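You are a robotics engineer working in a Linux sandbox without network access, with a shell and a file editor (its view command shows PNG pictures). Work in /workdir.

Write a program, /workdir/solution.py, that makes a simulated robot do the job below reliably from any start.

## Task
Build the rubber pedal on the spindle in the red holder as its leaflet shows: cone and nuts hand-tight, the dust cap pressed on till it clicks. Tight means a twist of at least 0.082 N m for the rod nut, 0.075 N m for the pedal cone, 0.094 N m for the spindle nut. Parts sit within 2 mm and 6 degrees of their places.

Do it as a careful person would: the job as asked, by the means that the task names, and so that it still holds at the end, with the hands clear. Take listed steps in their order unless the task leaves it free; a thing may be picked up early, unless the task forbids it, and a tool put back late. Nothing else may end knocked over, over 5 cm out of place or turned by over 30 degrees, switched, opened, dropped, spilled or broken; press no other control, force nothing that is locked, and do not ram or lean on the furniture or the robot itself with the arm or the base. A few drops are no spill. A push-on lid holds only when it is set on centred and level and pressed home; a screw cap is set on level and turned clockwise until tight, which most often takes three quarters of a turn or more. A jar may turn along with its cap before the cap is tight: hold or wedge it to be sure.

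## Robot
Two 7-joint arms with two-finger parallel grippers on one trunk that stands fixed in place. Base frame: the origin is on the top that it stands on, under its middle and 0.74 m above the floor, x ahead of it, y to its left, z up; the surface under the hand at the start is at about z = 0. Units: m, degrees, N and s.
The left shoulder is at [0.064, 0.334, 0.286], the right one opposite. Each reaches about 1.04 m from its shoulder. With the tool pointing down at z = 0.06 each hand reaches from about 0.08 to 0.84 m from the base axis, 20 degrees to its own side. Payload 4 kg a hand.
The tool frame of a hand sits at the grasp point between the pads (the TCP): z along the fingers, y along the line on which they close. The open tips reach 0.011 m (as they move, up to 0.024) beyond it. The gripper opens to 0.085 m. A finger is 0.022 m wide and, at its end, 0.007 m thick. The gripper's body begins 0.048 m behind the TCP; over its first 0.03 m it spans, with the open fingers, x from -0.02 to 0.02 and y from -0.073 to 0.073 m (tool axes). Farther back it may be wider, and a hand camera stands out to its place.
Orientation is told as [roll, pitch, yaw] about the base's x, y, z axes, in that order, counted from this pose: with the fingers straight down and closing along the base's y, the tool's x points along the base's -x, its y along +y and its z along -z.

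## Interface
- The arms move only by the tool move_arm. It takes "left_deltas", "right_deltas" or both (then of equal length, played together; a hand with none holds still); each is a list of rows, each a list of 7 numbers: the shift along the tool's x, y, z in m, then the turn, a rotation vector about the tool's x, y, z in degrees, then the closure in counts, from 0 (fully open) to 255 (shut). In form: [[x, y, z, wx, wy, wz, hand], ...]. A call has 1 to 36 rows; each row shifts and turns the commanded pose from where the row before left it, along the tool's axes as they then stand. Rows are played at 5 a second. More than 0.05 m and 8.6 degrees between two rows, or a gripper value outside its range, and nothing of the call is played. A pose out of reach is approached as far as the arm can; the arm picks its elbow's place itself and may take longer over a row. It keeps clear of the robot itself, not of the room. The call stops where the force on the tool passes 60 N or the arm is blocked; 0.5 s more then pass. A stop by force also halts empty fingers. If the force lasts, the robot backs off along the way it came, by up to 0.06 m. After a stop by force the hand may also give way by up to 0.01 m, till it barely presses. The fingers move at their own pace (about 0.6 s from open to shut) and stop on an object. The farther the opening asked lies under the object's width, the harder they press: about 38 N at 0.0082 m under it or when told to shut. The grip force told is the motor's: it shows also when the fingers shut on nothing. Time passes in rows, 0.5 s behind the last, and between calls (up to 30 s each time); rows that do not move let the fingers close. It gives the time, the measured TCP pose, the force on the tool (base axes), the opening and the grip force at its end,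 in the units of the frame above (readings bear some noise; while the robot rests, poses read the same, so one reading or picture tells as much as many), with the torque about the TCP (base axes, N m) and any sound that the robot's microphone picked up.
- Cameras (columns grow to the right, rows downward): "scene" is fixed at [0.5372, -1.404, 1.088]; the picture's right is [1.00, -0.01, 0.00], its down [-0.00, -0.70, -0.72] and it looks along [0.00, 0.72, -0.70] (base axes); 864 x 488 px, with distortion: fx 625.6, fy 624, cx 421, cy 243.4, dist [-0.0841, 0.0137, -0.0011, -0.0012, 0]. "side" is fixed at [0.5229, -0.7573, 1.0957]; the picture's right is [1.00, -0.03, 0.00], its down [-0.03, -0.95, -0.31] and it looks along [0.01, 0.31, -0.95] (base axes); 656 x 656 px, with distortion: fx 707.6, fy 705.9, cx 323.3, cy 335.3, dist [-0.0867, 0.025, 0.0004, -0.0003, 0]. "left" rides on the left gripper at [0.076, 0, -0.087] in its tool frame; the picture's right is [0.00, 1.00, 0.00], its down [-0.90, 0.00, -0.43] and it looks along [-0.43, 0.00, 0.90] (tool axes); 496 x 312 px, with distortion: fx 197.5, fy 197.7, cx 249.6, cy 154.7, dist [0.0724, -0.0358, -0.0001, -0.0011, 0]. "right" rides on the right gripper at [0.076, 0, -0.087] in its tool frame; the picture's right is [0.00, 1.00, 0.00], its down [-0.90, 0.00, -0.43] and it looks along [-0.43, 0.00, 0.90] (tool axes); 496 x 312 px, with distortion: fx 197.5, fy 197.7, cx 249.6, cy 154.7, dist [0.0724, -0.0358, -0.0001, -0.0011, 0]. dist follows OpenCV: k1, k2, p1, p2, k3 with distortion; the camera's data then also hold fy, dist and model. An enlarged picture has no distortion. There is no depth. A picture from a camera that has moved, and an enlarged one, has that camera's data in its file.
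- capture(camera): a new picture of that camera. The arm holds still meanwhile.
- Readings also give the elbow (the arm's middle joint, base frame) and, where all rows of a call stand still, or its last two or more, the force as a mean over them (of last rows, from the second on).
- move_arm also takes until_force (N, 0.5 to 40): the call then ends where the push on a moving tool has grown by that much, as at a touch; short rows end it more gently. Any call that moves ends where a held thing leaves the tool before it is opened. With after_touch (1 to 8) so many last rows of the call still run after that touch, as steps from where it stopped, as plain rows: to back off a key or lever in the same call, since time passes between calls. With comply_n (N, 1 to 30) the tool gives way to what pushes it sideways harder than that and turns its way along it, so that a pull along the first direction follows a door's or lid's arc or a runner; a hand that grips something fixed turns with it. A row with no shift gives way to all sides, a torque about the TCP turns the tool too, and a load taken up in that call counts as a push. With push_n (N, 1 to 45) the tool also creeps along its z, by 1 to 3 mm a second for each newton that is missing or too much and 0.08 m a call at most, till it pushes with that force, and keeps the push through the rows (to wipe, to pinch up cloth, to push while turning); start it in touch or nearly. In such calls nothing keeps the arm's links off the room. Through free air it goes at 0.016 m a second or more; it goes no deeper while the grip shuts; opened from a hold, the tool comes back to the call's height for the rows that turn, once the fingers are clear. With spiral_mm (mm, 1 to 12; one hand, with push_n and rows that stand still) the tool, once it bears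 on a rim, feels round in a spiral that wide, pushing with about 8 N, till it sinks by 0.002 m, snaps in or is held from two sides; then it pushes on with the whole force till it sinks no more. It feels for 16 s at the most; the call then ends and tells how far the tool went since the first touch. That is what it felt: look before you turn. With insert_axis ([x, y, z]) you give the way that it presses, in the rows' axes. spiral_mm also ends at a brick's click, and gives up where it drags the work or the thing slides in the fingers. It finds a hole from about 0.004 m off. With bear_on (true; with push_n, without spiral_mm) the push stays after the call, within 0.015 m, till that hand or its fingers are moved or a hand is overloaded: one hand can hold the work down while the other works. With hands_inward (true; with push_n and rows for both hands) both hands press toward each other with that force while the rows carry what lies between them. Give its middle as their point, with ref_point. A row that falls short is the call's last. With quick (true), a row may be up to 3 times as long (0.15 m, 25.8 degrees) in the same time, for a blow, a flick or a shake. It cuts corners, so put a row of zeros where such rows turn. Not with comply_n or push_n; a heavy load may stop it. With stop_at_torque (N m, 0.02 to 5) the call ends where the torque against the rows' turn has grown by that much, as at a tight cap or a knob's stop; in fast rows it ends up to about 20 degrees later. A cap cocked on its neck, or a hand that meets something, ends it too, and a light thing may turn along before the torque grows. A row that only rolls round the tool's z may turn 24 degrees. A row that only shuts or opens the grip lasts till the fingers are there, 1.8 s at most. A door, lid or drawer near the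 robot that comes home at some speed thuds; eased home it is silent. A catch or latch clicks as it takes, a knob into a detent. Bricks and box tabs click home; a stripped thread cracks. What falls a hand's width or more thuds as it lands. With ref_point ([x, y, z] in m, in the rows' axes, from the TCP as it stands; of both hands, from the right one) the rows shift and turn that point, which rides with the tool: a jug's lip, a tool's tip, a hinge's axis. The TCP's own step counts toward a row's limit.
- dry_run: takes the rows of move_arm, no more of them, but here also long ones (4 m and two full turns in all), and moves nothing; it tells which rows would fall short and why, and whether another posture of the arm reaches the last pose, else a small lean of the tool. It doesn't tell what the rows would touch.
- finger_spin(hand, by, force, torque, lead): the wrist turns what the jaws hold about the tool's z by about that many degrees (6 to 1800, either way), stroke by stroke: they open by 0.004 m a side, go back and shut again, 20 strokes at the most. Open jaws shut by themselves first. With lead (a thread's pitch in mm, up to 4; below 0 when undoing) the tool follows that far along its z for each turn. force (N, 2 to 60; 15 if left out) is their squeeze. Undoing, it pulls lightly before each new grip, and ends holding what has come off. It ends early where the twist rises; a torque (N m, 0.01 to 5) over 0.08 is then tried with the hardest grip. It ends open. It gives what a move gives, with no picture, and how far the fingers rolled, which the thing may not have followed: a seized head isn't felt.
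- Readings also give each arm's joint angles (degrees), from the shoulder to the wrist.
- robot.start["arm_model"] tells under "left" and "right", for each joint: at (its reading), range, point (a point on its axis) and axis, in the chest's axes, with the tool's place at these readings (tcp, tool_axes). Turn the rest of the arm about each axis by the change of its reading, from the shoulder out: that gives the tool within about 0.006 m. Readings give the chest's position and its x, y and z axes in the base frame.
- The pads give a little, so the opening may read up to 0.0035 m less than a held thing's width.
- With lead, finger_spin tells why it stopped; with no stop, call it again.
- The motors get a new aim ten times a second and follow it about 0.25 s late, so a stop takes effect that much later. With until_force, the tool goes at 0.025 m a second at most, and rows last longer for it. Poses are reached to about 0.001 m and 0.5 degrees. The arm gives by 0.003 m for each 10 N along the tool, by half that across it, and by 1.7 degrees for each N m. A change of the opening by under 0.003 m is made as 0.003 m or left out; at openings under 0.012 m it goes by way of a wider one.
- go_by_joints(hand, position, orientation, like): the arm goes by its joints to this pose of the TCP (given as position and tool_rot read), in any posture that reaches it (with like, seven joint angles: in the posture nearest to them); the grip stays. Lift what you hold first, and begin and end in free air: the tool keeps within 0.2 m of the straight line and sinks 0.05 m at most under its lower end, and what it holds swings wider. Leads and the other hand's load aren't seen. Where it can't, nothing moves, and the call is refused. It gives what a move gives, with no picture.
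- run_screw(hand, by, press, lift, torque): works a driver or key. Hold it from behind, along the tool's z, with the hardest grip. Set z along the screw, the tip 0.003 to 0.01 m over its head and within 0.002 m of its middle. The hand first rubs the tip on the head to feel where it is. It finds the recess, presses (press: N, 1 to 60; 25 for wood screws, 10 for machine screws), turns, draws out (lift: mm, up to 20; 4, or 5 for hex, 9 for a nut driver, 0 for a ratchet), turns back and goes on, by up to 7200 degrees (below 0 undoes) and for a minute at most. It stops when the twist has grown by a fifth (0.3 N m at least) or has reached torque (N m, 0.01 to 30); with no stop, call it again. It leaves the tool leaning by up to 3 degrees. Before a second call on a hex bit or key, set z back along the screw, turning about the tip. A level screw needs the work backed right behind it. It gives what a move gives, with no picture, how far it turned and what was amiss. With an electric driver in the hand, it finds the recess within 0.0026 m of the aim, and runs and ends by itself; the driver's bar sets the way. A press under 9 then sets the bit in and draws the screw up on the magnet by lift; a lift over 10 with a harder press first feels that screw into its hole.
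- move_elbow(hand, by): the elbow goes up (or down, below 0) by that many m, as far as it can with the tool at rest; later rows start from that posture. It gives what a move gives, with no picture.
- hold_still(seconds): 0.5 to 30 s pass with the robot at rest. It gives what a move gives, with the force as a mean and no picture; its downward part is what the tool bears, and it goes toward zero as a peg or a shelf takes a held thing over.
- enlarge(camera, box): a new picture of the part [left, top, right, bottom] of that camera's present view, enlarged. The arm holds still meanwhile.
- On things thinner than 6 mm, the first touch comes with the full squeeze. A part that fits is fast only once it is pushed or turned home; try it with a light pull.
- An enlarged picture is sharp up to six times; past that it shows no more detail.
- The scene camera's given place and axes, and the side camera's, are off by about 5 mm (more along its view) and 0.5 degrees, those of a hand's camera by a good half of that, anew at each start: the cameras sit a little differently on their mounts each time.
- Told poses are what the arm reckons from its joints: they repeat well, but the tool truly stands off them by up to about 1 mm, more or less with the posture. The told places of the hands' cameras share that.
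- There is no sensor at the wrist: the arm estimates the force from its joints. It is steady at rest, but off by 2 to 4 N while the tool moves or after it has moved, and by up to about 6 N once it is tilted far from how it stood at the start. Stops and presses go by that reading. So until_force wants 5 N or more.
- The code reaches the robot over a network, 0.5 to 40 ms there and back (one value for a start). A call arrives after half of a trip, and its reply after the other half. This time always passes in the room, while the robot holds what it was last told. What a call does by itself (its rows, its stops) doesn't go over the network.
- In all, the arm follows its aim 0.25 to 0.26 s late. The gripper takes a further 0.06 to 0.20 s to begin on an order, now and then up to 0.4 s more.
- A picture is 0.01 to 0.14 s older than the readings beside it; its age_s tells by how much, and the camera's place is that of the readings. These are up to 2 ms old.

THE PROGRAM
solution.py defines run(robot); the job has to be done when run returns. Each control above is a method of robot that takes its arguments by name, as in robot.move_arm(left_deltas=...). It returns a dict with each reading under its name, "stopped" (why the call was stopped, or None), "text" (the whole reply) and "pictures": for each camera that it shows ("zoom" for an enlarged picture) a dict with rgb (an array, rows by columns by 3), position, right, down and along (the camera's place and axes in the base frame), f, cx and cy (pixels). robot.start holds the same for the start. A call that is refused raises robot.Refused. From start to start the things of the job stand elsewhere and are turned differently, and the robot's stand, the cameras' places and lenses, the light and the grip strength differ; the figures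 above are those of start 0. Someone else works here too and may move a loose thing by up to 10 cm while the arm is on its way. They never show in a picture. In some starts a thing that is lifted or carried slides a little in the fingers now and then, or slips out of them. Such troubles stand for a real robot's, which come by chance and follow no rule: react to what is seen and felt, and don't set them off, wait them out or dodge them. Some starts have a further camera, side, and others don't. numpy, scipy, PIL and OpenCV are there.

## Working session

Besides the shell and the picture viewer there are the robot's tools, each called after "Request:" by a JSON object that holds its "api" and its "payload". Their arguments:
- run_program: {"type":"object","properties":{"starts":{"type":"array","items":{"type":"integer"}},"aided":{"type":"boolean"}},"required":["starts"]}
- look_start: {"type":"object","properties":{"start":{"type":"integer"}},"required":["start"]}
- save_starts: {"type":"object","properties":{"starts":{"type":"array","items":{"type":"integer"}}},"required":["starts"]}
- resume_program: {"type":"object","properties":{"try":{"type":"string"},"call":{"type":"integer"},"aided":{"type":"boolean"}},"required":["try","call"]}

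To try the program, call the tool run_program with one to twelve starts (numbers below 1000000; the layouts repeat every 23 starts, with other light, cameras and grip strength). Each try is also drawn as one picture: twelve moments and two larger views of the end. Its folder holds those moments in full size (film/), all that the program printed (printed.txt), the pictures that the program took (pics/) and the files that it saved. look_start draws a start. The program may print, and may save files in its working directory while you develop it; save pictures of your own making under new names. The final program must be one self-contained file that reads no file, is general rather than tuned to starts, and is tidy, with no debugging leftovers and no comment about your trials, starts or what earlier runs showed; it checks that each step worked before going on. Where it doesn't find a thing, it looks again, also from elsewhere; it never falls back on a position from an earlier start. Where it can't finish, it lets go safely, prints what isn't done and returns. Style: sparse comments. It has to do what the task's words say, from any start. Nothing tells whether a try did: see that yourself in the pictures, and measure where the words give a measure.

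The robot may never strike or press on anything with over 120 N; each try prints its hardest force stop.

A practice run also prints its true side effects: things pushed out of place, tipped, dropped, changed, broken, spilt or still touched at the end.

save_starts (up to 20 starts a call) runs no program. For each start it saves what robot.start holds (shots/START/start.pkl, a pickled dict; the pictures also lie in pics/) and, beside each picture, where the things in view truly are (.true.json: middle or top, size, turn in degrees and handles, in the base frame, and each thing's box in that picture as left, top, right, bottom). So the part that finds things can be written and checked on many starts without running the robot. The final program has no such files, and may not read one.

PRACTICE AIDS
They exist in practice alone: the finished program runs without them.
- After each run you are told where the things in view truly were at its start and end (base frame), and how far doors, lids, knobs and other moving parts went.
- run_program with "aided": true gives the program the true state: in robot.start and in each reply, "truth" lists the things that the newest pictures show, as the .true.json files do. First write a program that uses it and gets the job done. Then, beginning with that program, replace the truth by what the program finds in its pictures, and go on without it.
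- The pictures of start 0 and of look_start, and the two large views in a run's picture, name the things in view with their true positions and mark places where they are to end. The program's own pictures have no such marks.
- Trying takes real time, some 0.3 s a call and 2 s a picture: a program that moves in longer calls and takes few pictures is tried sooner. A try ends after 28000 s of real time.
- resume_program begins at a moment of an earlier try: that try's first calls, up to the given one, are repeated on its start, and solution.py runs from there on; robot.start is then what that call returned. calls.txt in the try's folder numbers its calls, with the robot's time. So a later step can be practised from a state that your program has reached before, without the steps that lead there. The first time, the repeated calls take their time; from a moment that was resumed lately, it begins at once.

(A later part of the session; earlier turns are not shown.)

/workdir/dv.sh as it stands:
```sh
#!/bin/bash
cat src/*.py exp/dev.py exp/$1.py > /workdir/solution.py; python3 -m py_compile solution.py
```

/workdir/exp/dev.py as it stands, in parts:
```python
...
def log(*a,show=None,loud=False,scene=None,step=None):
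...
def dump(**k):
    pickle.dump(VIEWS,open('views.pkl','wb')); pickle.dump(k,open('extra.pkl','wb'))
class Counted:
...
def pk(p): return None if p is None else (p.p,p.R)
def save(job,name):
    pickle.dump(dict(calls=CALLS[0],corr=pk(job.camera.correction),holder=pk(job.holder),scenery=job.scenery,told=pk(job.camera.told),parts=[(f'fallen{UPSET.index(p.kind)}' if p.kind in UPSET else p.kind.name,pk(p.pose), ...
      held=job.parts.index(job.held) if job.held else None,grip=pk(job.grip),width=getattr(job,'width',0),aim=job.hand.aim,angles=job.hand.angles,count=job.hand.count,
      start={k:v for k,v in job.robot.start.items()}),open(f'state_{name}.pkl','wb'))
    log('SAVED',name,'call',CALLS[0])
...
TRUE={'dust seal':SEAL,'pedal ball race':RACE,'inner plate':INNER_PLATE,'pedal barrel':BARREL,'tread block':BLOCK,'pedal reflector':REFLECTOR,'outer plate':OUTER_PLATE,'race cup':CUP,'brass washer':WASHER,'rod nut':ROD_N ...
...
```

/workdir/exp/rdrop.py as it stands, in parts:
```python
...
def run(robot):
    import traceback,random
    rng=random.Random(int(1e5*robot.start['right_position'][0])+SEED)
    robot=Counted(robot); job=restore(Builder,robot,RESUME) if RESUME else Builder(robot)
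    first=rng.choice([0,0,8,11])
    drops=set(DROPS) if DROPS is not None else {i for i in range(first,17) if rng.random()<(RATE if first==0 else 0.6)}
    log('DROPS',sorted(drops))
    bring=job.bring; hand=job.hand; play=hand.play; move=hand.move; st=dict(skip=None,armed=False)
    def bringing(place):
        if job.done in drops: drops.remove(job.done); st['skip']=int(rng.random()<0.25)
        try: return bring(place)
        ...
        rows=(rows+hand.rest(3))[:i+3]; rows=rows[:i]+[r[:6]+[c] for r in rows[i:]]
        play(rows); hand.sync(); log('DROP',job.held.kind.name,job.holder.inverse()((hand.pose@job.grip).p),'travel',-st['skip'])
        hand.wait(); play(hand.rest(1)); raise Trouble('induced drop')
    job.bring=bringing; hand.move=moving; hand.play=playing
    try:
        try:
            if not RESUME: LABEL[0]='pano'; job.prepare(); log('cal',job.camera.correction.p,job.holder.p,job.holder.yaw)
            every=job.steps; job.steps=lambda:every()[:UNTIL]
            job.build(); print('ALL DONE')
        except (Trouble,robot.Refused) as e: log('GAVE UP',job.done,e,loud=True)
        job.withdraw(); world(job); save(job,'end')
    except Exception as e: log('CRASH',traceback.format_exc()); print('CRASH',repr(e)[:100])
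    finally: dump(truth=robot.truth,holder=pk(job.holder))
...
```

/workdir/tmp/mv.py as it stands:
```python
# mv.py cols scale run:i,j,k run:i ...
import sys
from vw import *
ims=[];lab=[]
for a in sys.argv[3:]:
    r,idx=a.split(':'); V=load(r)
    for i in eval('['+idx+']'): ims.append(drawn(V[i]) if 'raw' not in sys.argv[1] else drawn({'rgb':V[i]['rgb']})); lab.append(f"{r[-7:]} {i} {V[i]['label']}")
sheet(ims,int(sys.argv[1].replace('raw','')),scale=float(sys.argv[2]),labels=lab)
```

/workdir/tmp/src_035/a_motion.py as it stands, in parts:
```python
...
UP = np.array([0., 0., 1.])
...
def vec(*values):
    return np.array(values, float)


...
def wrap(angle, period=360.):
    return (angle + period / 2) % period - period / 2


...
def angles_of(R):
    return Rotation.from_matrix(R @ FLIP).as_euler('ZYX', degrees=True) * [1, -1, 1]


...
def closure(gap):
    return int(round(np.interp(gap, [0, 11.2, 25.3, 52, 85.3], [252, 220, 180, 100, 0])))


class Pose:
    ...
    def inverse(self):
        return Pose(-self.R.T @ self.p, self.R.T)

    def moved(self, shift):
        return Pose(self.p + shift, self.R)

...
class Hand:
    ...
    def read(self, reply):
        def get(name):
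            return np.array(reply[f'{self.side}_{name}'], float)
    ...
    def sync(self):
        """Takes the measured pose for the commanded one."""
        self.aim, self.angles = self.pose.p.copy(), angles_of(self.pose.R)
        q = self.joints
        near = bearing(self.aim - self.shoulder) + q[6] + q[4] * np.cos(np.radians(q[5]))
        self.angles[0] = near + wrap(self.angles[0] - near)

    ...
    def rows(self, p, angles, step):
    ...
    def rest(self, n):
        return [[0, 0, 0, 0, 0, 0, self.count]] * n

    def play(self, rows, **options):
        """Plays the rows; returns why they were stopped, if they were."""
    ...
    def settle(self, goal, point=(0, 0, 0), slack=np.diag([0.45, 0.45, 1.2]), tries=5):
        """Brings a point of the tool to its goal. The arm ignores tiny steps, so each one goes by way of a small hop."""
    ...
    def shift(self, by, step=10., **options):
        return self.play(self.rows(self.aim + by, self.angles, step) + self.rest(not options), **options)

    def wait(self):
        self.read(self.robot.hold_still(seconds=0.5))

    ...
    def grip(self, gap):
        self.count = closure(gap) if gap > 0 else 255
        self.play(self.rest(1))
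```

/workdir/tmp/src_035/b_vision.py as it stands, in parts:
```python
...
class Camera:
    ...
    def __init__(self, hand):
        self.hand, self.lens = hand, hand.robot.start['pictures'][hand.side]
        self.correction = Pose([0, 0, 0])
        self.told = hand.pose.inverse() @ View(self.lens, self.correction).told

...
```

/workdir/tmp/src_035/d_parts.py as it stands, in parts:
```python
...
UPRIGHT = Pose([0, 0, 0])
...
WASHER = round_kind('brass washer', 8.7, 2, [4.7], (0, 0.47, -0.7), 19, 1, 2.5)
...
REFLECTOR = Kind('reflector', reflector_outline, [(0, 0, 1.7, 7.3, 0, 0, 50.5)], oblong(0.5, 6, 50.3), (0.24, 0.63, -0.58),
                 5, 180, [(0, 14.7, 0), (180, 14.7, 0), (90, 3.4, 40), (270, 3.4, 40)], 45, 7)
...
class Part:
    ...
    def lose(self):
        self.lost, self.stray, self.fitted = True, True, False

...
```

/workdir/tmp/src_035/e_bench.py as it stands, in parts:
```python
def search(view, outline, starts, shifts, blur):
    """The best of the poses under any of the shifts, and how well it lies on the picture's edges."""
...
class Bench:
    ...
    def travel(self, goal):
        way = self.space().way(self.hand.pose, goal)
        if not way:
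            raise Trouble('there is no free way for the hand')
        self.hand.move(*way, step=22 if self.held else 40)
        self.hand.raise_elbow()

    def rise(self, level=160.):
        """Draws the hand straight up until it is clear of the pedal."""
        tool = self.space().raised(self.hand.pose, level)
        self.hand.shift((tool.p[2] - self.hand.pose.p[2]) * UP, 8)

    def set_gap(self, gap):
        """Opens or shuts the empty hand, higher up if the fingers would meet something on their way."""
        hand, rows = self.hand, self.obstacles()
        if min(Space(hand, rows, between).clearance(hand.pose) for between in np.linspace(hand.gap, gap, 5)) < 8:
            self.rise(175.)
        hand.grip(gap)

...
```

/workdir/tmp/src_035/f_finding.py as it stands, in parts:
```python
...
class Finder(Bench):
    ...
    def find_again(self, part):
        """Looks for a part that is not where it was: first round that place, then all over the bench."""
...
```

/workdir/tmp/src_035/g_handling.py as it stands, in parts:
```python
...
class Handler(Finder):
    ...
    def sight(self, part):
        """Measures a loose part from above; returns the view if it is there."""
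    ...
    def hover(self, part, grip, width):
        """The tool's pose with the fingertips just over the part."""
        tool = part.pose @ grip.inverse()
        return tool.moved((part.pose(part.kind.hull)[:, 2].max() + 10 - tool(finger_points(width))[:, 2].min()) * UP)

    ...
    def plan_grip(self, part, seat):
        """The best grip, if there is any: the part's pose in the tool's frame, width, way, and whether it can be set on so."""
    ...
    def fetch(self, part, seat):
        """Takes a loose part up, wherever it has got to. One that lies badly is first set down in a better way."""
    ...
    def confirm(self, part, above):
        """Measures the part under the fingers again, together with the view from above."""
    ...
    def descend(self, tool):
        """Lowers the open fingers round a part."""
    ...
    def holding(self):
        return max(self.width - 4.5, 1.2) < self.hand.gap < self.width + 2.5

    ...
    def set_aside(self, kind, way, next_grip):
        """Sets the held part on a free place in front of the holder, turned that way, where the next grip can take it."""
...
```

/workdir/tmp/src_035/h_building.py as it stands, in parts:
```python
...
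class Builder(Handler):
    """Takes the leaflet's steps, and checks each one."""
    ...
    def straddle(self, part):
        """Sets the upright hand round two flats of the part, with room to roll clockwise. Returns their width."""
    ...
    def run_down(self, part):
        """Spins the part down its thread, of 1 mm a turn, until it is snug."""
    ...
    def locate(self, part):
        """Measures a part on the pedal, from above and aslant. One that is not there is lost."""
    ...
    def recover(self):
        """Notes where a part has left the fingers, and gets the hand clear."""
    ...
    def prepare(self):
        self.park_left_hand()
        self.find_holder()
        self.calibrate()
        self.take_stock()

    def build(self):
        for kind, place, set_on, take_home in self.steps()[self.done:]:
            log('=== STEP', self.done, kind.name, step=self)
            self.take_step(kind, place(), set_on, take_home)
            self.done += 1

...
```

```bash
cd /workdir && cat > exp/e17.py <<'EOF'
def yaw_of(job,part):
    c=job.robot.start['pictures']['scene']; d=np.c_[c['right'],c['down'],c['along']].T@(part.pose.p-1000*np.array(c['position']))
    u=d[:2]/d[2]*c['f']+[c['cx'],c['cy']]; h=60/d[2]*c['f']
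    T=job.robot.enlarge(camera='scene',box=[float(x) for x in (u[0]-h,u[1]-h,u[0]+h,u[1]+h)])['truth']
    T=[t for t in T if TRUE.get(t['name']) is part.kind and np.linalg.norm(1000*np.array(t['centre'])[:2]-part.pose.p[:2])<10]
    return (T[0]['yaw'],T[0]['centre'][2]) if T else None
def run(robot):
    import traceback
    robot=Counted(robot); job=Builder(robot); hand=job.hand
    tz=lambda:float(robot.last['right_wrist_torque'][2])
    def stroke(deg,**o):
        a=hand.angles; n=int(deg/2.5)
        return hand.play([r for i in range(1,n+1) for r in hand.rows(hand.aim,a-[2.5*i,0,0],1)]+hand.rest(0 if o else 3),**o)
    def measured(part,width,deg,**o):
        hand.grip(0); t0=tz(); a=angles_of(hand.pose.R)[0]; s=stroke(deg,**o); t1=tz(); g=hand.gap; b=angles_of(hand.pose.R)[0]; hand.wait(); t2=tz()
        hand.grip(width+8); t3=tz(); c=angles_of(hand.pose.R)[0]
        log('T',part.kind.name,o,'stop' if s else '',f'turned {wrap(a-b):.1f} spring {wrap(b-c):.1f} gap {g:.1f} tz {t0:.3f} {t1:.3f} {t2:.3f} {t3:.3f} held {t1-t3:.3f}',yaw_of(job,part))
    def screw_down(part):
        width=job.straddle(part); a=hand.angles.copy()
        for th in (0.03,0.06,0.09,0.12):
            b=hand.angles[0]; s=stroke(30,stop_at_torque=th); log('open roll',th,bool(s),round(b-hand.angles[0],1),tz()); hand.play(hand.rows(hand.aim,a,1)+hand.rest(1))
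        hand.read(robot.finger_spin(hand='right',by=360,lead=1.,torque=0.05)); hand.sync(); job.rise(); job.locate(part)
        width=job.straddle(part)
        measured(part,width,15); measured(part,width,15)
        for th in (0.06,0.09,0.12): measured(part,width,20,stop_at_torque=th)
        job.rise(); job.locate(part); job.run_down(part); job.locate(part); width=job.straddle(part); log('seated',yaw_of(job,part))
        for k in range(11): measured(part,width,15)
        job.rise(); job.locate(part); width=job.straddle(part); measured(part,width,90); log('grasp',robot.last['right_grasp_force']); job.rise()
    job.screw_down=screw_down
    def washer():
        part=next(p for p in job.parts if p.kind is WASHER); seat=job.holder.moved(128*UP); LABEL[0]='washer'
        job.fetch(part,seat); job.set_aside(WASHER,UPRIGHT,job.grip); part.pose.p[2]=job.holder.p[2]; part.stray=True
        for push,under,opening in ((0,2,11),(2,10,11),(2,2,11),(-8,10,11),(-8,2,11),(0,2,6),(4,2,6),(-15,3,6),(2,4,6),(2,2,11)):
            above=job.sight(part)
            if not above: part.lose(); job.find_again(part); above=job.sight(part)
            grip,width,way,job.ready=job.plan_grip(part,seat); job.width=width
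            job.set_gap(width+opening); job.travel(job.hover(part,grip,width)); job.confirm(part,above); tool=part.pose@grip.inverse()
            hand.settle(job.hover(part,grip,width),tries=3); job.descend(tool); hand.shift(-5*UP,0.5,until_force=6); z0=hand.pose.p[2]; f0=hand.force[2]
            if push>0: hand.shift(-push*UP,1)
            z1,f1=hand.pose.p[2],hand.force[2]
            if push<0: hand.count=closure(width-under); c=closure(width+opening); hand.play([[0]*6+[c]]*5+hand.rest(6),push_n=-push); hand.sync()
            else: hand.grip(width-under)
            g,z2,f2,sq=hand.gap,hand.pose.p[2],hand.force[2],robot.last['right_grasp_force']
            ok=job.holding() and not hand.shift((30+max(push,0))*UP,3) and job.holding() and not hand.shift(vec(40,40,0),22) and not hand.shift(vec(-40,-40,0),22) and job.holding()
            log('W',push,under,opening,'ok' if ok else 'FAIL',f'gap {g:.1f} {hand.gap:.1f} sq {sq} z {z0-tool.p[2]:.1f} {z1-tool.p[2]:.1f} {z2-tool.p[2]:.1f} f {f0:.1f} {f1:.1f} {f2:.1f}',angles_of(hand.pose.R))
            if ok: hand.shift(-33*UP,1.5,until_force=6)
            hand.grip(width+8); job.rise()
    try:
        LABEL[0]='pano'; job.prepare(); save(job,0)
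        try: washer()
        except Trouble as e: log('TROUBLE',e); job.recover()
        every=job.steps; job.steps=lambda:[s for s in every() if s[0] is not REFLECTOR][:-1]
        job.build(); print('ALL DONE')
    except Exception as e: log('CRASH',traceback.format_exc()); print('CRASH',repr(e)[:100])
    finally: dump(truth=robot.truth,holder=pk(job.holder))
EOF
./dv.sh e17
```

```text
(no output)
```

Request:
{"api": "run_program", "payload": {"starts": [38,40,11,23], "aided": true}}

```text
start 38: the program ran to its end; ended at 2146 s after 1439 calls; force stops 0; side effects: pedal washer is still touched; picture: runs/036_start38/film.png
truly, at the start (base frame, m): dust seal middle [0.484, -0.222, 0.021], turned -50.0 degrees; pedal ball race middle [0.511, -0.254, 0.021], turned -50.0 degrees; inner plate middle [0.595, -0.186, 0.043], turned -91.0 degrees; pedal barrel middle [0.623, -0.044, 0.033], turned -169.0 degrees; tread block middle [0.689, -0.079, 0.033], turned -59.0 degrees; tread block middle [0.749, -0.438, 0.033], turned 155.0 degrees; pedal reflector middle [0.787, -0.491, 0.031], turned -19.0 degrees; pedal reflector middle [0.834, -0.507, 0.031], turned -19.0 degrees; outer plate middle [0.862, -0.423, 0.014], turned -47.0 degrees; race cup middle [0.588, -0.415, 0.005], turned -167.0 degrees; pedal ball race middle [0.538, -0.286, 0.021], turned -50.0 degrees; brass washer middle [0.565, -0.318, 0.02], turned -50.0 degrees; rod nut middle [0.62, -0.448, 0.004], turned -80.0 degrees; rod nut middle [0.717, -0.516, 0.004], turned 126.0 degrees; pedal cone middle [0.744, -0.565, 0.007], turned -155.0 degrees; spindle nut middle [0.547, -0.47, 0.004], turned 154.0 degrees
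truly, at the end (base frame, m): dust seal middle [0.693, -0.353, 0.032], turned -45.0 degrees; pedal ball race middle [0.693, -0.354, 0.036], turned -2.0 degrees; inner plate middle [0.693, -0.354, 0.077], turned -46.0 degrees; pedal barrel middle [0.693, -0.354, 0.074], turned 161.0 degrees; tread block middle [0.713, -0.375, 0.074], turned -46.0 degrees; tread block middle [0.673, -0.333, 0.074], turned 135.0 degrees; pedal reflector middle [0.787, -0.491, 0.031], turned -19.0 degrees; pedal reflector middle [0.834, -0.507, 0.031], turned -19.0 degrees; outer plate middle [0.693, -0.354, 0.108], turned -47.0 degrees; race cup middle [0.693, -0.354, 0.112], turned -167.0 degrees; pedal ball race middle [0.693, -0.354, 0.114], turned -60.0 degrees; brass washer middle [0.574, -0.534, 0.001], turned -150.0 degrees; rod nut middle [0.713, -0.375, 0.114], turned -176.0 degrees; rod nut middle [0.673, -0.333, 0.114], turned 74.0 degrees; pedal cone middle [0.693, -0.354, 0.121], turned -140.0 degrees; spindle nut middle [0.547, -0.47, 0.004], turned 154.0 degrees
TROUBLE 12 the brass washer was not gripped
TROUBLE 12 the brass washer was not gripped
TROUBLE 12 the brass washer was not gripped
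TROUBLE 12 the brass washer was not gripped
TROUBLE 12 the brass washer was not gripped
TROUBLE 12 the brass washer was not gripped
CRASH Trouble('the brass washer was not gripped')

start 40: the program ran to its end; ended at 2383 s after 1525 calls; force stops 0; side effects: pedal washer is still touched; picture: runs/036_start40/film.png
truly, at the start (base frame, m): dust seal middle [0.371, -0.277, 0.021], turned -47.0 degrees; pedal ball race middle [0.4, -0.308, 0.021], turned -47.0 degrees; inner plate middle [0.545, -0.416, 0.043], turned -174.0 degrees; pedal barrel middle [0.568, -0.148, 0.033], turned 96.0 degrees; tread block middle [0.501, -0.22, 0.033], turned -151.0 degrees; tread block middle [0.47, -0.159, 0.033], turned 104.0 degrees; pedal reflector middle [0.778, -0.35, 0.031], turned -36.0 degrees; pedal reflector middle [0.819, -0.38, 0.031], turned -36.0 degrees; outer plate middle [0.805, -0.475, 0.014], turned -31.0 degrees; race cup middle [0.699, -0.451, 0.005], turned 125.0 degrees; pedal ball race middle [0.428, -0.339, 0.021], turned -47.0 degrees; brass washer middle [0.457, -0.37, 0.02], turned -47.0 degrees; rod nut middle [0.832, -0.58, 0.004], turned 62.0 degrees; rod nut middle [0.617, -0.547, 0.004], turned -119.0 degrees; pedal cone middle [0.941, -0.426, 0.007], turned -99.0 degrees; spindle nut middle [0.69, -0.62, 0.004], turned -165.0 degrees
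truly, at the end (base frame, m): dust seal middle [0.658, -0.318, 0.032], turned 0.0 degrees; pedal ball race middle [0.658, -0.318, 0.036], turned 52.0 degrees; inner plate middle [0.658, -0.318, 0.077], turned -46.0 degrees; pedal barrel middle [0.658, -0.318, 0.074], turned 65.0 degrees; tread block middle [0.638, -0.297, 0.074], turned 134.0 degrees; tread block middle [0.678, -0.339, 0.074], turned -46.0 degrees; pedal reflector middle [0.778, -0.35, 0.031], turned -36.0 degrees; pedal reflector middle [0.819, -0.38, 0.031], turned -36.0 degrees; outer plate middle [0.658, -0.318, 0.108], turned -47.0 degrees; race cup middle [0.658, -0.318, 0.112], turned 125.0 degrees; pedal ball race middle [0.658, -0.318, 0.114], turned -45.0 degrees; brass washer middle [0.586, -0.226, 0.001], turned -88.0 degrees; rod nut middle [0.638, -0.297, 0.114], turned 30.0 degrees; rod nut middle [0.678, -0.339, 0.114], turned -159.0 degrees; pedal cone middle [0.658, -0.318, 0.121], turned -100.0 degrees; spindle nut middle [0.69, -0.62, 0.004], turned -165.0 degrees
TROUBLE 12 the brass washer was not gripped
TROUBLE 12 the brass washer was not gripped
TROUBLE 12 the brass washer was not gripped
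TROUBLE 12 the brass washer was not gripped
TROUBLE 12 the brass washer was not gripped
TROUBLE 12 the brass washer was not gripped
CRASH Trouble('the brass washer was not gripped')

start 11: the program ran to its end; ended at 2520 s after 1396 calls; force stops 0; side effects: none; picture: runs/036_start11/film.png
truly, at the start (base frame, m): dust seal middle [0.398, -0.333, 0.021], turned -45.0 degrees; pedal ball race middle [0.428, -0.362, 0.021], turned -45.0 degrees; inner plate middle [0.621, -0.192, 0.043], turned -115.0 degrees; pedal barrel middle [0.742, -0.408, 0.033], turned 104.0 degrees; tread block middle [0.688, -0.237, 0.033], turned 4.0 degrees; tread block middle [0.687, -0.442, 0.033], turned -14.0 degrees; pedal reflector middle [0.82, -0.327, 0.031], turned -77.0 degrees; pedal reflector middle [0.831, -0.376, 0.031], turned -77.0 degrees; outer plate middle [0.794, -0.545, 0.014], turned -22.0 degrees; race cup middle [0.76, -0.466, 0.005], turned 176.0 degrees; pedal ball race middle [0.457, -0.392, 0.021], turned -45.0 degrees; brass washer middle [0.487, -0.422, 0.02], turned -45.0 degrees; rod nut middle [0.747, -0.26, 0.004], turned -78.0 degrees; rod nut middle [0.647, -0.496, 0.004], turned 164.0 degrees; pedal cone middle [0.445, -0.263, 0.007], turned 122.0 degrees; spindle nut middle [0.538, -0.213, 0.004], turned -164.0 degrees
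truly, at the end (base frame, m): dust seal middle [0.658, -0.318, 0.032], turned -3.0 degrees; pedal ball race middle [0.658, -0.318, 0.036], turned 57.0 degrees; inner plate middle [0.658, -0.318, 0.077], turned -46.0 degrees; pedal barrel middle [0.658, -0.318, 0.074], turned 101.0 degrees; tread block middle [0.678, -0.339, 0.074], turned -47.0 degrees; tread block middle [0.637, -0.296, 0.074], turned 135.0 degrees; pedal reflector middle [0.82, -0.327, 0.031], turned -77.0 degrees; pedal reflector middle [0.831, -0.376, 0.031], turned -77.0 degrees; outer plate middle [0.658, -0.317, 0.108], turned -46.0 degrees; race cup middle [0.658, -0.318, 0.112], turned 174.0 degrees; pedal ball race middle [0.658, -0.318, 0.115], turned -38.0 degrees; brass washer middle [0.658, -0.318, 0.129], turned -38.0 degrees; rod nut middle [0.638, -0.297, 0.114], turned -146.0 degrees; rod nut middle [0.678, -0.339, 0.114], turned 82.0 degrees; pedal cone middle [0.658, -0.318, 0.121], turned 107.0 degrees; spindle nut middle [0.658, -0.318, 0.133], turned 164.0 degrees
TROUBLE 12 the brass washer was not gripped
ALL DONE

start 23: the program ran to its end; ended at 2579 s after 1382 calls; force stops 0; side effects: none; picture: runs/036_start23/film.png
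truly, at the start (base frame, m): dust seal middle [0.404, -0.333, 0.021], turned -36.0 degrees; pedal ball race middle [0.438, -0.358, 0.021], turned -36.0 degrees; inner plate middle [0.521, -0.26, 0.043], turned -55.0 degrees; pedal barrel middle [0.567, -0.233, 0.033], turned -3.0 degrees; tread block middle [0.587, -0.174, 0.033], turned 4.0 degrees; tread block middle [0.635, -0.262, 0.033], turned 73.0 degrees; pedal reflector middle [0.748, -0.331, 0.031], turned -46.0 degrees; pedal reflector middle [0.783, -0.366, 0.031], turned -46.0 degrees; outer plate middle [0.863, -0.455, 0.014], turned -45.0 degrees; race cup middle [0.703, -0.356, 0.005], turned -46.0 degrees; pedal ball race middle [0.472, -0.382, 0.021], turned -36.0 degrees; brass washer middle [0.506, -0.407, 0.02], turned -36.0 degrees; rod nut middle [0.488, -0.534, 0.004], turned 63.0 degrees; rod nut middle [0.842, -0.503, 0.004], turned 98.0 degrees; pedal cone middle [0.836, -0.632, 0.007], turned -120.0 degrees; spindle nut middle [0.74, -0.51, 0.004], turned -163.0 degrees
truly, at the end (base frame, m): dust seal middle [0.658, -0.389, 0.032], turned -1.0 degrees; pedal ball race middle [0.658, -0.389, 0.036], turned -154.0 degrees; inner plate middle [0.658, -0.389, 0.077], turned -46.0 degrees; pedal barrel middle [0.658, -0.389, 0.074], turned -18.0 degrees; tread block middle [0.678, -0.41, 0.074], turned -46.0 degrees; tread block middle [0.637, -0.368, 0.074], turned 133.0 degrees; pedal reflector middle [0.748, -0.331, 0.031], turned -46.0 degrees; pedal reflector middle [0.783, -0.366, 0.031], turned -46.0 degrees; outer plate middle [0.658, -0.388, 0.108], turned -46.0 degrees; race cup middle [0.658, -0.389, 0.112], turned 74.0 degrees; pedal ball race middle [0.658, -0.388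, 0.114], turned -28.0 degrees; brass washer middle [0.658, -0.389, 0.129], turned 36.0 degrees; rod nut middle [0.678, -0.41, 0.114], turned 19.0 degrees; rod nut middle [0.638, -0.368, 0.114], turned 80.0 degrees; pedal cone middle [0.658, -0.389, 0.121], turned -106.0 degrees; spindle nut middle [0.658, -0.389, 0.133], turned 150.0 degrees
ALL DONE
```

```bash
cd /workdir; for s in 38 40 11 23; do echo == $s; grep -h "\] W " runs/036_start$s/log.txt | cut -d' ' -f3- ; done; grep -h -E "HEARD" runs/036_*/log.txt | cut -d' ' -f2- | sort | uniq -c; grep -h grasp runs/036*/log.txt | tr '\n' ' '; grep -h -E "\] (T |open roll|seated)" runs/036_start23/log.txt | cut -d' ' -f2- | sed "s/{'stop_at_torque': //; s/{} //; s/^T //; s/spring//; s/turned//" | cut -c1-120
```

```text
== 38
0 2 11 ok gap 15.5 15.5 sq 0.0 z -0.1 -0.1 1.8 f 1.0 1.0 2.3 [-14.9   0.1   0.1]
2 10 11 FAIL gap 6.9 6.9 sq 0.0 z -0.2 -0.2 2.0 f 0.3 3.0 5.4 [-15.    0.2  -0.1]
2 2 11 ok gap 17.6 17.6 sq 20.4 z 0.0 0.0 0.7 f 1.9 4.1 5.2 [-14.7   0.3  -0. ]
== 40
0 2 11 ok gap 15.5 15.5 sq 0.4 z -0.6 -0.6 0.9 f 2.2 2.2 4.1 [10.1  0.2 -0.1]
2 10 11 FAIL gap 8.3 8.3 sq 0.6 z -0.4 -0.5 1.6 f 0.4 3.7 6.0 [10.1  0.4 -0.1]
2 2 11 ok gap 15.5 15.1 sq 0.1 z -0.5 -0.5 1.1 f 1.6 4.5 4.3 [ 9.9  0.2 -0.1]
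-8 10 11 FAIL gap 7.2 7.2 sq 0.4 z -0.9 -0.9 1.0 f 2.9 2.9 7.9 [10.1  0.3  0.2]
-8 2 11 ok gap 15.8 15.8 sq 0.0 z -0.6 -0.6 0.9 f -0.6 -0.6 7.0 [10.  -0.1  0.2]
0 2 6 ok gap 13.3 15.8 sq 0.0 z -0.3 -0.3 1.5 f -0.1 -0.1 2.2 [ 9.9  0.1 -0.1]
4 2 6 ok gap 14.4 16.9 sq 1.8 z -0.6 -0.7 0.9 f -0.5 7.1 9.5 [9.6 0.3 0. ]
-15 3 6 FAIL gap 9.7 9.7 sq 2.9 z -0.6 -0.6 1.3 f -0.4 -0.4 12.5 [10.1  0.4 -0.1]
2 4 6 FAIL gap 13.3 12.2 sq 1.4 z -0.5 -0.6 1.2 f 0.4 4.5 5.6 [ 9.8 -0.3  0.1]
2 2 11 ok gap 15.5 15.5 sq 0.0 z -0.3 -0.3 1.3 f 1.2 4.2 4.7 [10.1  0.1  0.1]
== 11
0 2 11 ok gap 16.1 15.6 sq 1.1 z 0.1 0.1 1.7 f 3.4 3.4 4.7 [-10.1   0.2   0.1]
2 10 11 FAIL gap 7.7 7.7 sq 0.0 z -0.1 -0.2 1.9 f 1.5 4.6 6.3 [-10.    0.1   0.2]
2 2 11 ok gap 16.7 16.1 sq 1.5 z 0.2 0.1 0.7 f 2.2 4.6 4.5 [-9.9  0.4 -0.3]
-8 10 11 FAIL gap 7.3 7.3 sq 0.0 z -0.5 -0.5 1.5 f 3.2 3.2 8.4 [-9.9  0.5  0. ]
-8 2 11 FAIL gap 16.7 15.6 sq 3.8 z 0.1 0.1 0.8 f 1.4 1.4 8.2 [-10.   -0.1  -0.2]
0 2 6 ok gap 15.6 15.6 sq 0.5 z 0.2 0.2 1.6 f 1.0 1.0 2.0 [-10.1  -0.1   0.2]
4 2 6 FAIL gap 16.7 14.7 sq 3.8 z 0.1 0.0 0.7 f 2.8 9.7 9.2 [-9.9 -0.1  0. ]
-15 3 6 FAIL gap 17.2 15.2 sq 3.7 z 0.0 0.0 0.4 f 1.2 1.2 15.9 [-10.1  -0.    0. ]
2 4 6 FAIL gap 13.6 12.8 sq 1.0 z -0.3 -0.3 0.1 f 2.6 5.0 5.5 [-9.7  0.1 -0.1]
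2 2 11 ok gap 16.7 15.6 sq 1.8 z 0.5 0.4 1.0 f 3.3 6.0 5.9 [-10.2   0.2   0.1]
== 23
0 2 11 ok gap 16.3 16.0 sq 0.8 z 0.0 0.0 1.7 f 1.5 1.5 3.4 [-15.    0.3  -0.1]
2 10 11 FAIL gap 8.3 8.3 sq 0.0 z -0.3 -0.4 1.3 f 2.3 5.7 9.2 [-14.6   0.2   0. ]
2 2 11 ok gap 15.6 15.1 sq 0.0 z -0.3 -0.3 1.2 f 1.2 4.2 7.0 [-14.9  -0.1   0.3]
-8 10 11 FAIL gap 2.4 2.4 sq 1.2 z -0.3 -0.3 1.5 f 2.1 2.1 9.1 [-15.2   0.1  -0.1]
-8 2 11 ok gap 15.6 15.6 sq 0.0 z 0.3 0.3 2.0 f 1.9 1.9 1.5 [-15.    0.5   0.1]
0 2 6 ok gap 16.0 15.6 sq 1.5 z -0.1 -0.1 1.6 f 2.3 2.3 4.1 [-15.1   0.1  -0. ]
4 2 6 ok gap 15.6 15.6 sq 0.1 z 0.0 -0.1 1.8 f 1.4 8.0 1.6 [-14.8   0.3  -0.2]
-15 3 6 FAIL gap 9.2 9.2 sq 0.0 z -0.1 -0.1 1.4 f 0.8 0.8 15.8 [-19.8   0.4   0. ]
2 4 6 ok gap 13.9 13.6 sq 0.1 z 0.1 0.1 2.1 f 2.9 5.5 2.3 [-20.    0.2  -0.1]
2 2 11 ok gap 15.6 15.1 sq 0.2 z -0.4 -0.5 1.1 f 0.5 4.1 6.5 [-20.3   0.2   0.2]
[689] grasp 0.10 [883] grasp 0.00 [1121] grasp 0.10 [1390] grasp 0.00 [708] grasp 0.00 [903] grasp 0.20 [1144] grasp 0.10 [1376] grasp 0.10 [574] grasp 0.10 [775] grasp 0.10 [1018] grasp 0.00 [692] grasp 0.00 [889] grasp 0.10 [1130] grasp 0.10 open roll 0.03 True 16.20 0.02
open roll 0.06 True 16.70 0.00
open roll 0.09 False 30.00 -0.10
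open roll 0.12 False 30.00 -0.01
rod nut   15.0  0.0 gap 12.1 tz 0.070 0.020 0.010 0.020 held 0.000 (60.0, 0.119)
rod nut   15.0  0.0 gap 12.1 tz -0.010 0.030 0.030 0.020 held 0.010 (45.0, 0.119)
rod nut 0.06}   20.0  -0.1 gap 12.1 tz 0.030 0.090 0.080 0.090 held 0.000 (25.0, 0.119)
rod nut 0.09}   20.0  0.0 gap 12.1 tz 0.080 0.010 -0.020 -0.010 held 0.020 (5.0, 0.119)
rod nut 0.12}   20.2  -0.1 gap 12.1 tz -0.010 0.050 0.030 0.030 held 0.020 (-15.0, 0.119)
seated (73.0, 0.114)
rod nut   15.1  0.0 gap 12.1 tz 0.120 0.080 0.080 0.050 held 0.030 (60.0, 0.114)
rod nut   14.8  0.5 gap 12.4 tz 0.040 0.040 0.030 -0.050 held 0.090 (46.0, 0.114)
rod nut   14.6  0.5 gap 12.4 tz -0.010 0.130 0.080 -0.030 held 0.160 (34.0, 0.114)
rod nut   14.8  0.1 gap 13.6 tz 0.040 0.090 0.080 -0.020 held 0.110 (33.0, 0.114)
rod nut   15.1  0.1 gap 13.6 tz -0.010 0.070 0.060 0.020 held 0.050 (31.0, 0.114)
rod nut   15.1  0.0 gap 12.8 tz 0.010 -0.060 -0.050 0.000 held -0.060 (34.0, 0.114)
rod nut   14.5  0.0 gap 12.4 tz -0.030 0.190 0.160 0.060 held 0.130 (31.0, 0.114)
rod nut   15.0  0.1 gap 13.6 tz 0.090 0.200 0.200 0.090 held 0.110 (31.0, 0.114)
rod nut   15.0  0.0 gap 13.6 tz 0.100 0.170 0.150 0.110 held 0.060 (31.0, 0.114)
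rod nut   15.0  0.0 gap 13.3 tz 0.100 0.000 -0.020 0.060 held -0.060 (33.0, 0.114)
rod nut   14.7  0.5 gap 12.1 tz 0.030 0.120 0.120 0.020 held 0.100 (31.0, 0.114)
rod nut   89.8  0.5 gap 13.6 tz 0.120 0.100 0.100 0.000 held 0.100 (18.0, 0.114)
open roll 0.03 False 30.00 0.00
open roll 0.06 False 30.00 -0.04
open roll 0.09 False 30.00 0.05
open roll 0.12 False 30.00 -0.01
rod nut   14.5  0.5 gap 12.1 tz 0.030 0.010 -0.010 0.020 held -0.010 (121.0, 0.119)
rod nut   14.7  0.0 gap 12.1 tz 0.010 -0.030 -0.050 -0.040 held 0.010 (106.0, 0.119)
rod nut 0.06}   20.1  0.0 gap 12.1 tz -0.060 0.000 -0.010 -0.010 held 0.010 (86.0, 0.119)
rod nut 0.09} stop  9.3  0.0 gap 12.1 tz -0.020 0.030 0.020 0.020 held 0.010 (77.0, 0.119)
rod nut 0.12}   19.9  0.0 gap 12.1 tz 0.040 -0.020 -0.020 -0.010 held -0.010 (57.0, 0.119)
seated (131.0, 0.114)
rod nut   14.8  0.5 gap 12.1 tz -0.010 0.040 0.040 0.040 held 0.000 (116.0, 0.114)
rod nut   14.6  0.0 gap 12.4 tz 0.030 0.110 0.070 0.000 held 0.110 (104.0, 0.114)
rod nut   14.9  0.1 gap 12.8 tz 0.050 0.170 0.140 0.030 held 0.140 (92.0, 0.114)
rod nut   14.9  0.5 gap 13.6 tz 0.080 0.030 0.030 -0.060 held 0.090 (91.0, 0.114)
rod nut   14.8  0.0 gap 13.6 tz -0.080 -0.020 -0.060 -0.070 held 0.050 (91.0, 0.114)
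rod nut   15.1  0.0 gap 12.8 tz -0.070 -0.080 -0.080 -0.030 held -0.050 (94.0, 0.114)
rod nut   14.6  0.0 gap 12.4 tz -0.090 0.030 0.020 -0.060 held 0.090 (90.0, 0.114)
rod nut   15.1  0.2 gap 13.6 tz 0.040 0.040 0.020 0.010 held 0.030 (87.0, 0.114)
rod nut   15.0  0.0 gap 13.6 tz 0.020 0.050 0.020 0.010 held 0.040 (87.0, 0.114)
rod nut   14.9  0.1 gap 13.3 tz 0.000 -0.090 -0.090 -0.060 held -0.030 (90.0, 0.114)
rod nut   15.0  0.0 gap 12.1 tz -0.080 0.130 0.100 0.020 held 0.110 (87.0, 0.114)
rod nut   89.6  0.0 gap 13.6 tz 0.030 0.040 0.030 -0.030 held 0.070 (80.0, 0.114)
open roll 0.03 True 3.30 0.12
open roll 0.06 False 30.00 0.06
open roll 0.09 True 16.30 0.05
open roll 0.12 False 30.00 -0.05
cone   15.0  0.0 gap 18.9 tz 0.110 0.050 0.080 0.050 held 0.000 (-121.0, 0.123)
cone   15.2  0.0 gap 18.9 tz 0.060 0.110 0.090 0.090 held 0.020 (-136.0, 0.123)
cone 0.06}   19.7  0.1 gap 18.9 tz 0.090 0.030 0.030 0.030 held 0.000 (-156.0, 0.123)
cone 0.09}   20.1  0.0 gap 18.9 tz 0.060 0.090 0.090 0.010 held 0.080 (-176.0, 0.123)
cone 0.12}   19.9  0.0 gap 18.9 tz 0.030 0.050 0.020 -0.010 held 0.060 (165.0, 0.123)
seated (-90.0, 0.121)
cone   14.5  0.5 gap 18.9 tz -0.030 0.100 0.120 0.060 held 0.040 (-104.0, 0.121)
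cone   14.6  0.0 gap 18.9 tz 0.070 0.200 0.170 0.060 held 0.140 (-106.0, 0.121)
cone   14.9  0.0 gap 18.9 tz 0.060 0.180 0.190 0.060 held 0.120 (-106.0, 0.121)
cone   14.8  0.5 gap 18.9 tz 0.080 0.030 0.040 -0.020 held 0.050 (-106.0, 0.121)
cone   14.5  0.6 gap 18.9 tz -0.030 0.010 -0.020 -0.070 held 0.080 (-106.0, 0.121)
cone   14.4  0.6 gap 18.9 tz -0.060 0.190 0.190 0.050 held 0.140 (-106.0, 0.121)
cone   14.5  0.0 gap 18.9 tz 0.050 0.070 0.040 -0.050 held 0.120 (-106.0, 0.121)
cone   14.9  0.0 gap 18.9 tz -0.050 0.120 0.110 0.010 held 0.110 (-106.0, 0.121)
cone   15.2  0.1 gap 18.9 tz -0.010 0.130 0.100 0.010 held 0.120 (-106.0, 0.121)
cone   14.7  0.2 gap 18.9 tz 0.010 0.130 0.060 0.010 held 0.120 (-106.0, 0.121)
cone   15.1  0.0 gap 18.9 tz 0.020 0.180 0.180 0.120 held 0.060 (-106.0, 0.121)
cone   89.5  0.6 gap 18.9 tz 0.030 0.160 0.170 0.040 held 0.120 (-106.0, 0.121)
open roll 0.03 True 16.30 0.04
open roll 0.06 True 18.20 0.05
open roll 0.09 False 30.00 0.00
open roll 0.12 False 30.00 0.00
spindle nut   15.2  0.0 gap 12.8 tz 0.050 -0.060 -0.060 -0.040 held -0.020 (-179.0, 0.138)
spindle nut   14.9  0.0 gap 12.8 tz -0.040 0.140 0.150 0.160 held -0.020 (166.0, 0.138)
spindle nut 0.06}   20.2  0.0 gap 12.8 tz 0.130 0.000 0.010 0.000 held 0.000 (146.0, 0.138)
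spindle nut 0.09} stop  19.3  0.0 gap 12.8 tz -0.010 0.070 0.070 0.070 held 0.000 (127.0, 0.138)
spindle nut 0.12}   19.8  0.0 gap 12.8 tz 0.060 0.020 0.000 0.000 held 0.020 (107.0, 0.138)
seated (-133.0, 0.133)
spindle nut   14.9  0.0 gap 13.3 tz 0.010 0.030 0.010 -0.080 held 0.110 (-147.0, 0.133)
spindle nut   14.9  0.0 gap 13.3 tz -0.120 0.000 0.010 -0.010 held 0.010 (-162.0, 0.133)
spindle nut   14.9  0.6 gap 13.3 tz -0.020 0.180 0.150 0.110 held 0.070 (-176.0, 0.133)
spindle nut   14.7  0.1 gap 13.3 tz 0.160 0.110 0.090 -0.010 held 0.120 (170.0, 0.133)
spindle nut   14.9  0.1 gap 13.6 tz 0.030 0.200 0.130 -0.010 held 0.210 (157.0, 0.133)
spindle nut   15.2  0.1 gap 14.8 tz 0.090 0.080 0.060 -0.020 held 0.100 (156.0, 0.133)
spindle nut   15.1  0.0 gap 14.8 tz -0.010 0.000 0.010 -0.070 held 0.070 (156.0, 0.133)
spindle nut   15.3  -0.4 gap 13.9 tz -0.040 -0.050 -0.030 -0.030 held -0.020 (156.0, 0.133)
spindle nut   14.8  0.3 gap 13.3 tz -0.110 0.070 0.040 -0.020 held 0.090 (155.0, 0.133)
spindle nut   15.0  0.1 gap 14.5 tz 0.010 0.140 0.070 0.010 held 0.130 (153.0, 0.133)
spindle nut   15.1  0.0 gap 14.8 tz 0.030 -0.090 -0.100 -0.140 held 0.050 (152.0, 0.133)
spindle nut   90.0  0.0 gap 14.8 tz -0.060 0.000 -0.020 -0.030 held 0.030 (150.0, 0.133)
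```

```bash
cd /workdir && python3 - <<'EOF'
import re
for s in (38,40,11,23):
    cur=None; print('==',s)
    for l in open(f'runs/036_start{s}/log.txt'):
        m=re.search(r'\] T (.*?) \{.*turned (\S+).*gap (\S+) tz (\S+) (\S+) (\S+) (\S+) held (\S+) \((\S+),',l)
        if m:
            if m[1]!=cur or new: print('\n  ',m[1][:7],end=' '); cur=m[1]; new=False; y=None
            d='' if y is None else f'{(y-float(m[9])+180)%360-180:.0f}'; y=float(m[9])
            print(f"{d}/{m[3]}/{round(100*float(m[8]))}" if 'cone' not in cur else f"{d}/{round(100*float(m[8]))}",end=' ')
        if 'open roll 0.03' in l: new=True
        if 'seated' in l: print('\n      seated',end=' '); y=float(re.search(r'\((\S+),',l)[1])
    print()
EOF
grep -h "\] gap " runs/036_start23/log.txt | head -3; grep -h -A12 "STEP 12" runs/036_start11/log.txt | cut -c1-150 | head -0;  sed -n '/STEP 12/,/STEP 13/p' runs/036_start11/log.txt | cut -c1-140 | grep -v WORLD | head -40
```

```text
== 38

   rod nut /12.0/0 15/12.0/1 20/12.0/1 20/12.0/-2 20/12.0/-2 
      seated 15/12.0/5 14/12.0/0 13/12.5/13 8/12.7/21 2/13.6/11 2/13.6/4 -3/12.5/-7 6/12.5/22 0/13.6/20 2/13.6/14 0/13.2/-4 12/13.6/19 
   rod nut /12.0/0 15/12.0/1 20/12.0/1 8/12.0/0 20/12.0/-1 
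      seated 15/12.0/2 15/12.0/11 13/12.5/24 9/12.7/17 4/13.6/15 1/13.6/9 -3/12.7/-6 3/12.5/30 1/13.6/20 0/13.6/11 -3/12.7/-3 3/13.6/15 
   cone /-3 15/2 2/0 7/3 20/2 
      seated 14/9 3/16 0/15 0/18 0/23 0/29 0/22 0/20 0/31 0/30 0/23 0/25 
== 40

   rod nut /11.9/0 15/11.9/-1 20/11.9/-2 16/11.9/-1 20/11.9/2 
      seated 15/11.9/4 14/11.9/7 2/13.3/9 8/13.7/9 0/13.7/2 -3/13.0/-10 4/12.2/13 0/13.7/8 0/13.7/2 -3/13.0/-6 3/12.2/12 15/13.3/11 
   rod nut /11.9/-1 15/11.9/0 18/11.9/0 20/11.9/1 20/11.9/1 
      seated 13/11.9/4 12/12.2/14 9/13.3/11 0/13.7/4 0/13.7/1 -2/11.9/0 5/13.0/9 1/13.7/8 0/13.7/2 -3/12.2/-6 4/12.2/9 1/13.7/10 
   cone /-1 16/-1 19/1 20/1 20/0 
      seated 15/9 1/8 0/10 0/1 0/10 0/5 0/6 0/10 0/3 0/5 0/10 0/6 
== 11

   rod nut /12.1/0 15/12.1/0 0/12.1/0 6/12.1/-1 3/12.1/0 
      seated 14/12.1/-1 14/12.1/0 11/12.8/11 0/13.6/8 0/13.6/2 -3/12.8/-6 4/12.3/14 0/13.6/5 0/13.6/4 -2/12.8/-12 2/12.3/11 12/13.6/11 
   rod nut /12.1/5 15/12.1/0 0/12.1/-1 4/12.1/0 20/12.1/-4 
      seated 12/12.1/1 11/12.8/10 3/13.6/13 1/13.6/8 -1/13.2/3 1/12.1/17 1/13.2/8 1/14.1/5 -1/13.2/0 1/12.1/5 1/13.2/11 6/13.6/4 
   cone /1 14/9 5/0 20/0 20/2 
      seated 11/3 0/-24 2/21 4/16 0/0 0/8 0/6 0/3 0/10 0/13 0/34 0/1 
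   spindle /12.8/-1 15/12.8/-1 18/12.8/-2 12/12.8/0 20/12.8/3 
      seated 14/13.2/2 14/13.2/2 14/13.2/6 14/13.2/10 5/14.3/7 1/14.7/4 0/14.7/-3 0/13.2/-5 1/14.3/6 0/14.7/5 0/14.7/19 3/14.7/5 
== 23

   rod nut /12.1/0 15/12.1/1 20/12.1/0 20/12.1/2 20/12.1/2 
      seated 13/12.1/3 14/12.4/9 12/12.4/16 1/13.6/11 2/13.6/5 -3/12.8/-6 3/12.4/13 0/13.6/11 0/13.6/6 -2/13.3/-6 2/12.1/10 13/13.6/10 
   rod nut /12.1/-1 15/12.1/1 20/12.1/1 9/12.1/1 20/12.1/-1 
      seated 15/12.1/0 12/12.4/11 12/12.8/14 1/13.6/9 0/13.6/5 -3/12.8/-5 4/12.4/9 3/13.6/3 0/13.6/4 -3/13.3/-3 3/12.1/11 7/13.6/7 
   cone /0 15/2 20/0 20/8 19/6 
      seated 14/4 2/14 0/12 0/5 0/8 0/14 0/12 0/11 0/12 0/12 0/6 0/12 
   spindle /12.8/-2 15/12.8/-2 20/12.8/0 19/12.8/0 20/12.8/2 
      seated 14/13.3/11 15/13.3/1 14/13.3/7 14/13.3/12 13/13.6/21 1/14.8/10 0/14.8/7 0/13.9/-2 1/13.3/9 2/14.5/13 1/14.8/5 2/14.8/3 
[89] gap 17.70 [ 0.5 -1.4  1. ]
[298] gap 24.00 [ 2.5 -0.9  0.4]
[329] gap 21.30 [ 2.1 -0.3  2.1]
[1128] === STEP 12 brass washer
[1134] examine brass washer Kind [  40.15 -123.67   -0.74] 0.00 0.95 {'Kind': np.float64(0.95)} 3 #218
[1134] grip brass washer Kind 5.08 [-10.   0.  -0.] 17.40 ready True slant 0.00
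[1137] hover [-0.15 -0.04  0.06] 0.88 #221
[1137] both [ 598.28 -433.98   -1.12] 0.00 0.91
[1139] at [-0.1  -0.07 -0.1 ]
[1140] STOPPED move_arm stopped in row 8 (right hand): the force on the tool changed by as much as was asked; the commanded pose now lies on
[1140] touch [-0.29 -0.03 -0.1 ] [1.2 1.4 2.5] -0.10
[1141] gap 7.70 [-0.2  1.9  5.4]
[1141] TROUBLE 12 the brass washer was not gripped
[1168] found brass washer Kind 2 [ 598.13 -436.75   -0.59] -10.39 0.78
[1174] examine brass washer Kind [  41.85 -125.84   -0.23] 0.00 0.95 {'Kind': np.float64(0.95)} 3 #225
[1174] grip brass washer Kind 6.29 [10. -0. -0.] 17.40 ready True slant 0.00
[1177] hover [ 0.32 -0.22 -0.07] 0.89 #228
[1177] both [ 598.27 -436.89   -0.95] 0.00 0.91
[1179] at [-0.8  -0.44  0.07]
[1180] STOPPED move_arm stopped in row 7 (right hand): the force on the tool changed by as much as was asked; the commanded pose now lies on
[1180] touch [-0.6  -0.4   0.17] [0.4 0.4 0.5] -0.27
[1181] gap 17.20 [0.7 0.  1.6]
[1182] held [ 0.07 -0.08  0.  ] [-0.    0.06  0.  ] 0.89 17.20 | true [-0.81  0.55 -0.69] tilt 0 dyaw -0.0 #229
[1184] held [-0.05  0.01  0.05] [0.02 0.19 0.  ] 0.96 17.20 | true [ 0.44 -0.04 -0.27] tilt 0 dyaw 0.0 #230
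[1184] seat [-4.7  -0.25  0.18] 0
[1186] target [ 0.34  0.09 -0.03] 0.00 0.96 #231
[1188] held [-0.05  0.01  0.08] [0.04 0.31 0.  ] 0.97 17.20 | true [-0.35 -0.42 -0.12] tilt 1 dyaw 0.1 #232
[1190] held [-0.03 -0.    0.05] [ 0.05  0.2  -0.  ] 0.99 17.20 | true [-0.69  0.7  -0.83] tilt 0 dyaw 0.1 #233
[1190] settled [-0.27  0.25 16.63]
[1191] sink 133.50 -> [  0.04   0.19 133.6 ] [-0.5  0.2  1. ] None
[1192] sink 126.20 -> [  0.08   0.34 127.9 ] [-1.2  0.2  3.1] None
[1199] inspect brass washer [-0.32  0.46 -0.94] 0.00 0.79 #234
[1199] inspect2 #235
[1199] likeness 0.94
[1200] SAVED 13 call 1200
[1200] === STEP 13 spindle nut
```

```bash
cd /workdir && python3 - <<'EOF'
import re,glob
for f in sorted(glob.glob('runs/03[1-6]_*/log.txt')):
    L=open(f).read().split('\n'); out=[]
    for i,l in enumerate(L):
        if '] touch' in l:
            g=next((x for x in L[i::-1] if '] grip ' in x),'')
            if 'washer' not in g: continue
            a=re.search(r'\[([^\[\]]*)\] [\d.]+ (ready|room)',g); t=re.search(r'touch \[(.*?)\] \[.*?\] ?(\S*)',l); gap=L[i+1].split()[2]
            slip=any('slipped' in x for x in L[i+1:i+8])
            out.append(f"t{float(a[1].split()[1]) if a else 0:.0f} low{t[2]} g{gap[:4]}{'S' if slip else ''}")
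    if out: print(f[5:17],' | '.join(out))
EOF
grep -h -i "washer" runs/03[1-4]_*/log.txt | grep -E "RESULT|DROP " | cut -c1-100; ./py tmp/mv.py 4raw 1.0 036_start11:229,230,221
```

```text
034_start35/ t5 low9.44 g12.5 | t5 low9.30 g7.10
035_start23/ t-0 low-0.36 g7.10 | t5 low-0.37 g7.10 | t5 low-0.61 g16.8S | t10 low-0.52 g8.00 | t15 low-0.12 g8.30
035_start37/ t0 low-0.32 g7.20 | t5 low0.03 g7.20 | t15 low-0.19 g7.70 | t5 low-0.31 g7.70 | t-0 low-0.23 g8.30
035_start40/ t-0 low-0.72 g7.60 | t-0 low-0.58 g7.60 | t0 low-0.62 g7.90 | t-0 low-0.72 g7.90 | t-0 low-0.72 g6.80
035_start48/ t-0 low-0.10 g8.10 | t5 low-0.06 g7.00 | t-0 low-0.22 g8.10 | t0 low0.03 g7.00 | t0 low-0.06 g7.00
036_start11/ t0 low-0.10 g7.70 | t-0 low-0.27 g17.2
036_start23/ t-0 low-0.22 g17.7
036_start38/ t0 low-0.26 g8.80 | t0 low-0.27 g8.00 | t0 low-0.23 g8.80 | t0 low-0.19 g7.60 | t0 low-0.22 g8.80 | t0 low-0.38 g7.10
036_start40/ t-0 low-0.62 g8.30 | t0 low-0.76 g7.90 | t-0 low-0.86 g8.30 | t-0 low-0.77 g7.60 | t-0 low-0.78 g7.60 | t5 low-0.88 g8.30
[288] DROP brass washer speed 110 z 105 -> (array([-14.,   8.,   1.]), 'tilt', 0, 'yaw', -37.0)
[303] DROP brass washer speed 55 z 105 -> (array([-0., -2.,  1.]), 'tilt', 0, 'yaw', -46.0)
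[271] DROP brass washer speed 55 z 150 -> (array([-2., 60.,  1.]), 'tilt', 180, 'yaw', 145.0)
[283] DROP brass washer speed 110 z 105 -> (array([ 5., -1.,  1.]), 'tilt', 180, 'yaw', 40.0)
[274] DROP brass washer speed 110 z 105 -> (array([-1.,  5.,  1.]), 'tilt', 180, 'yaw', 56.0)
[280] DROP brass washer speed 110 z 105 -> (array([-0., -6.,  1.]), 'tilt', 180, 'yaw', 32.0)
[748] DROP brass washer [-131.24 -134.07  113.08] travel 1
[608] DROP brass washer high [  -9.23 -157.71  141.83]
[912] RESULT brass washer high FAIL 361s 180
```

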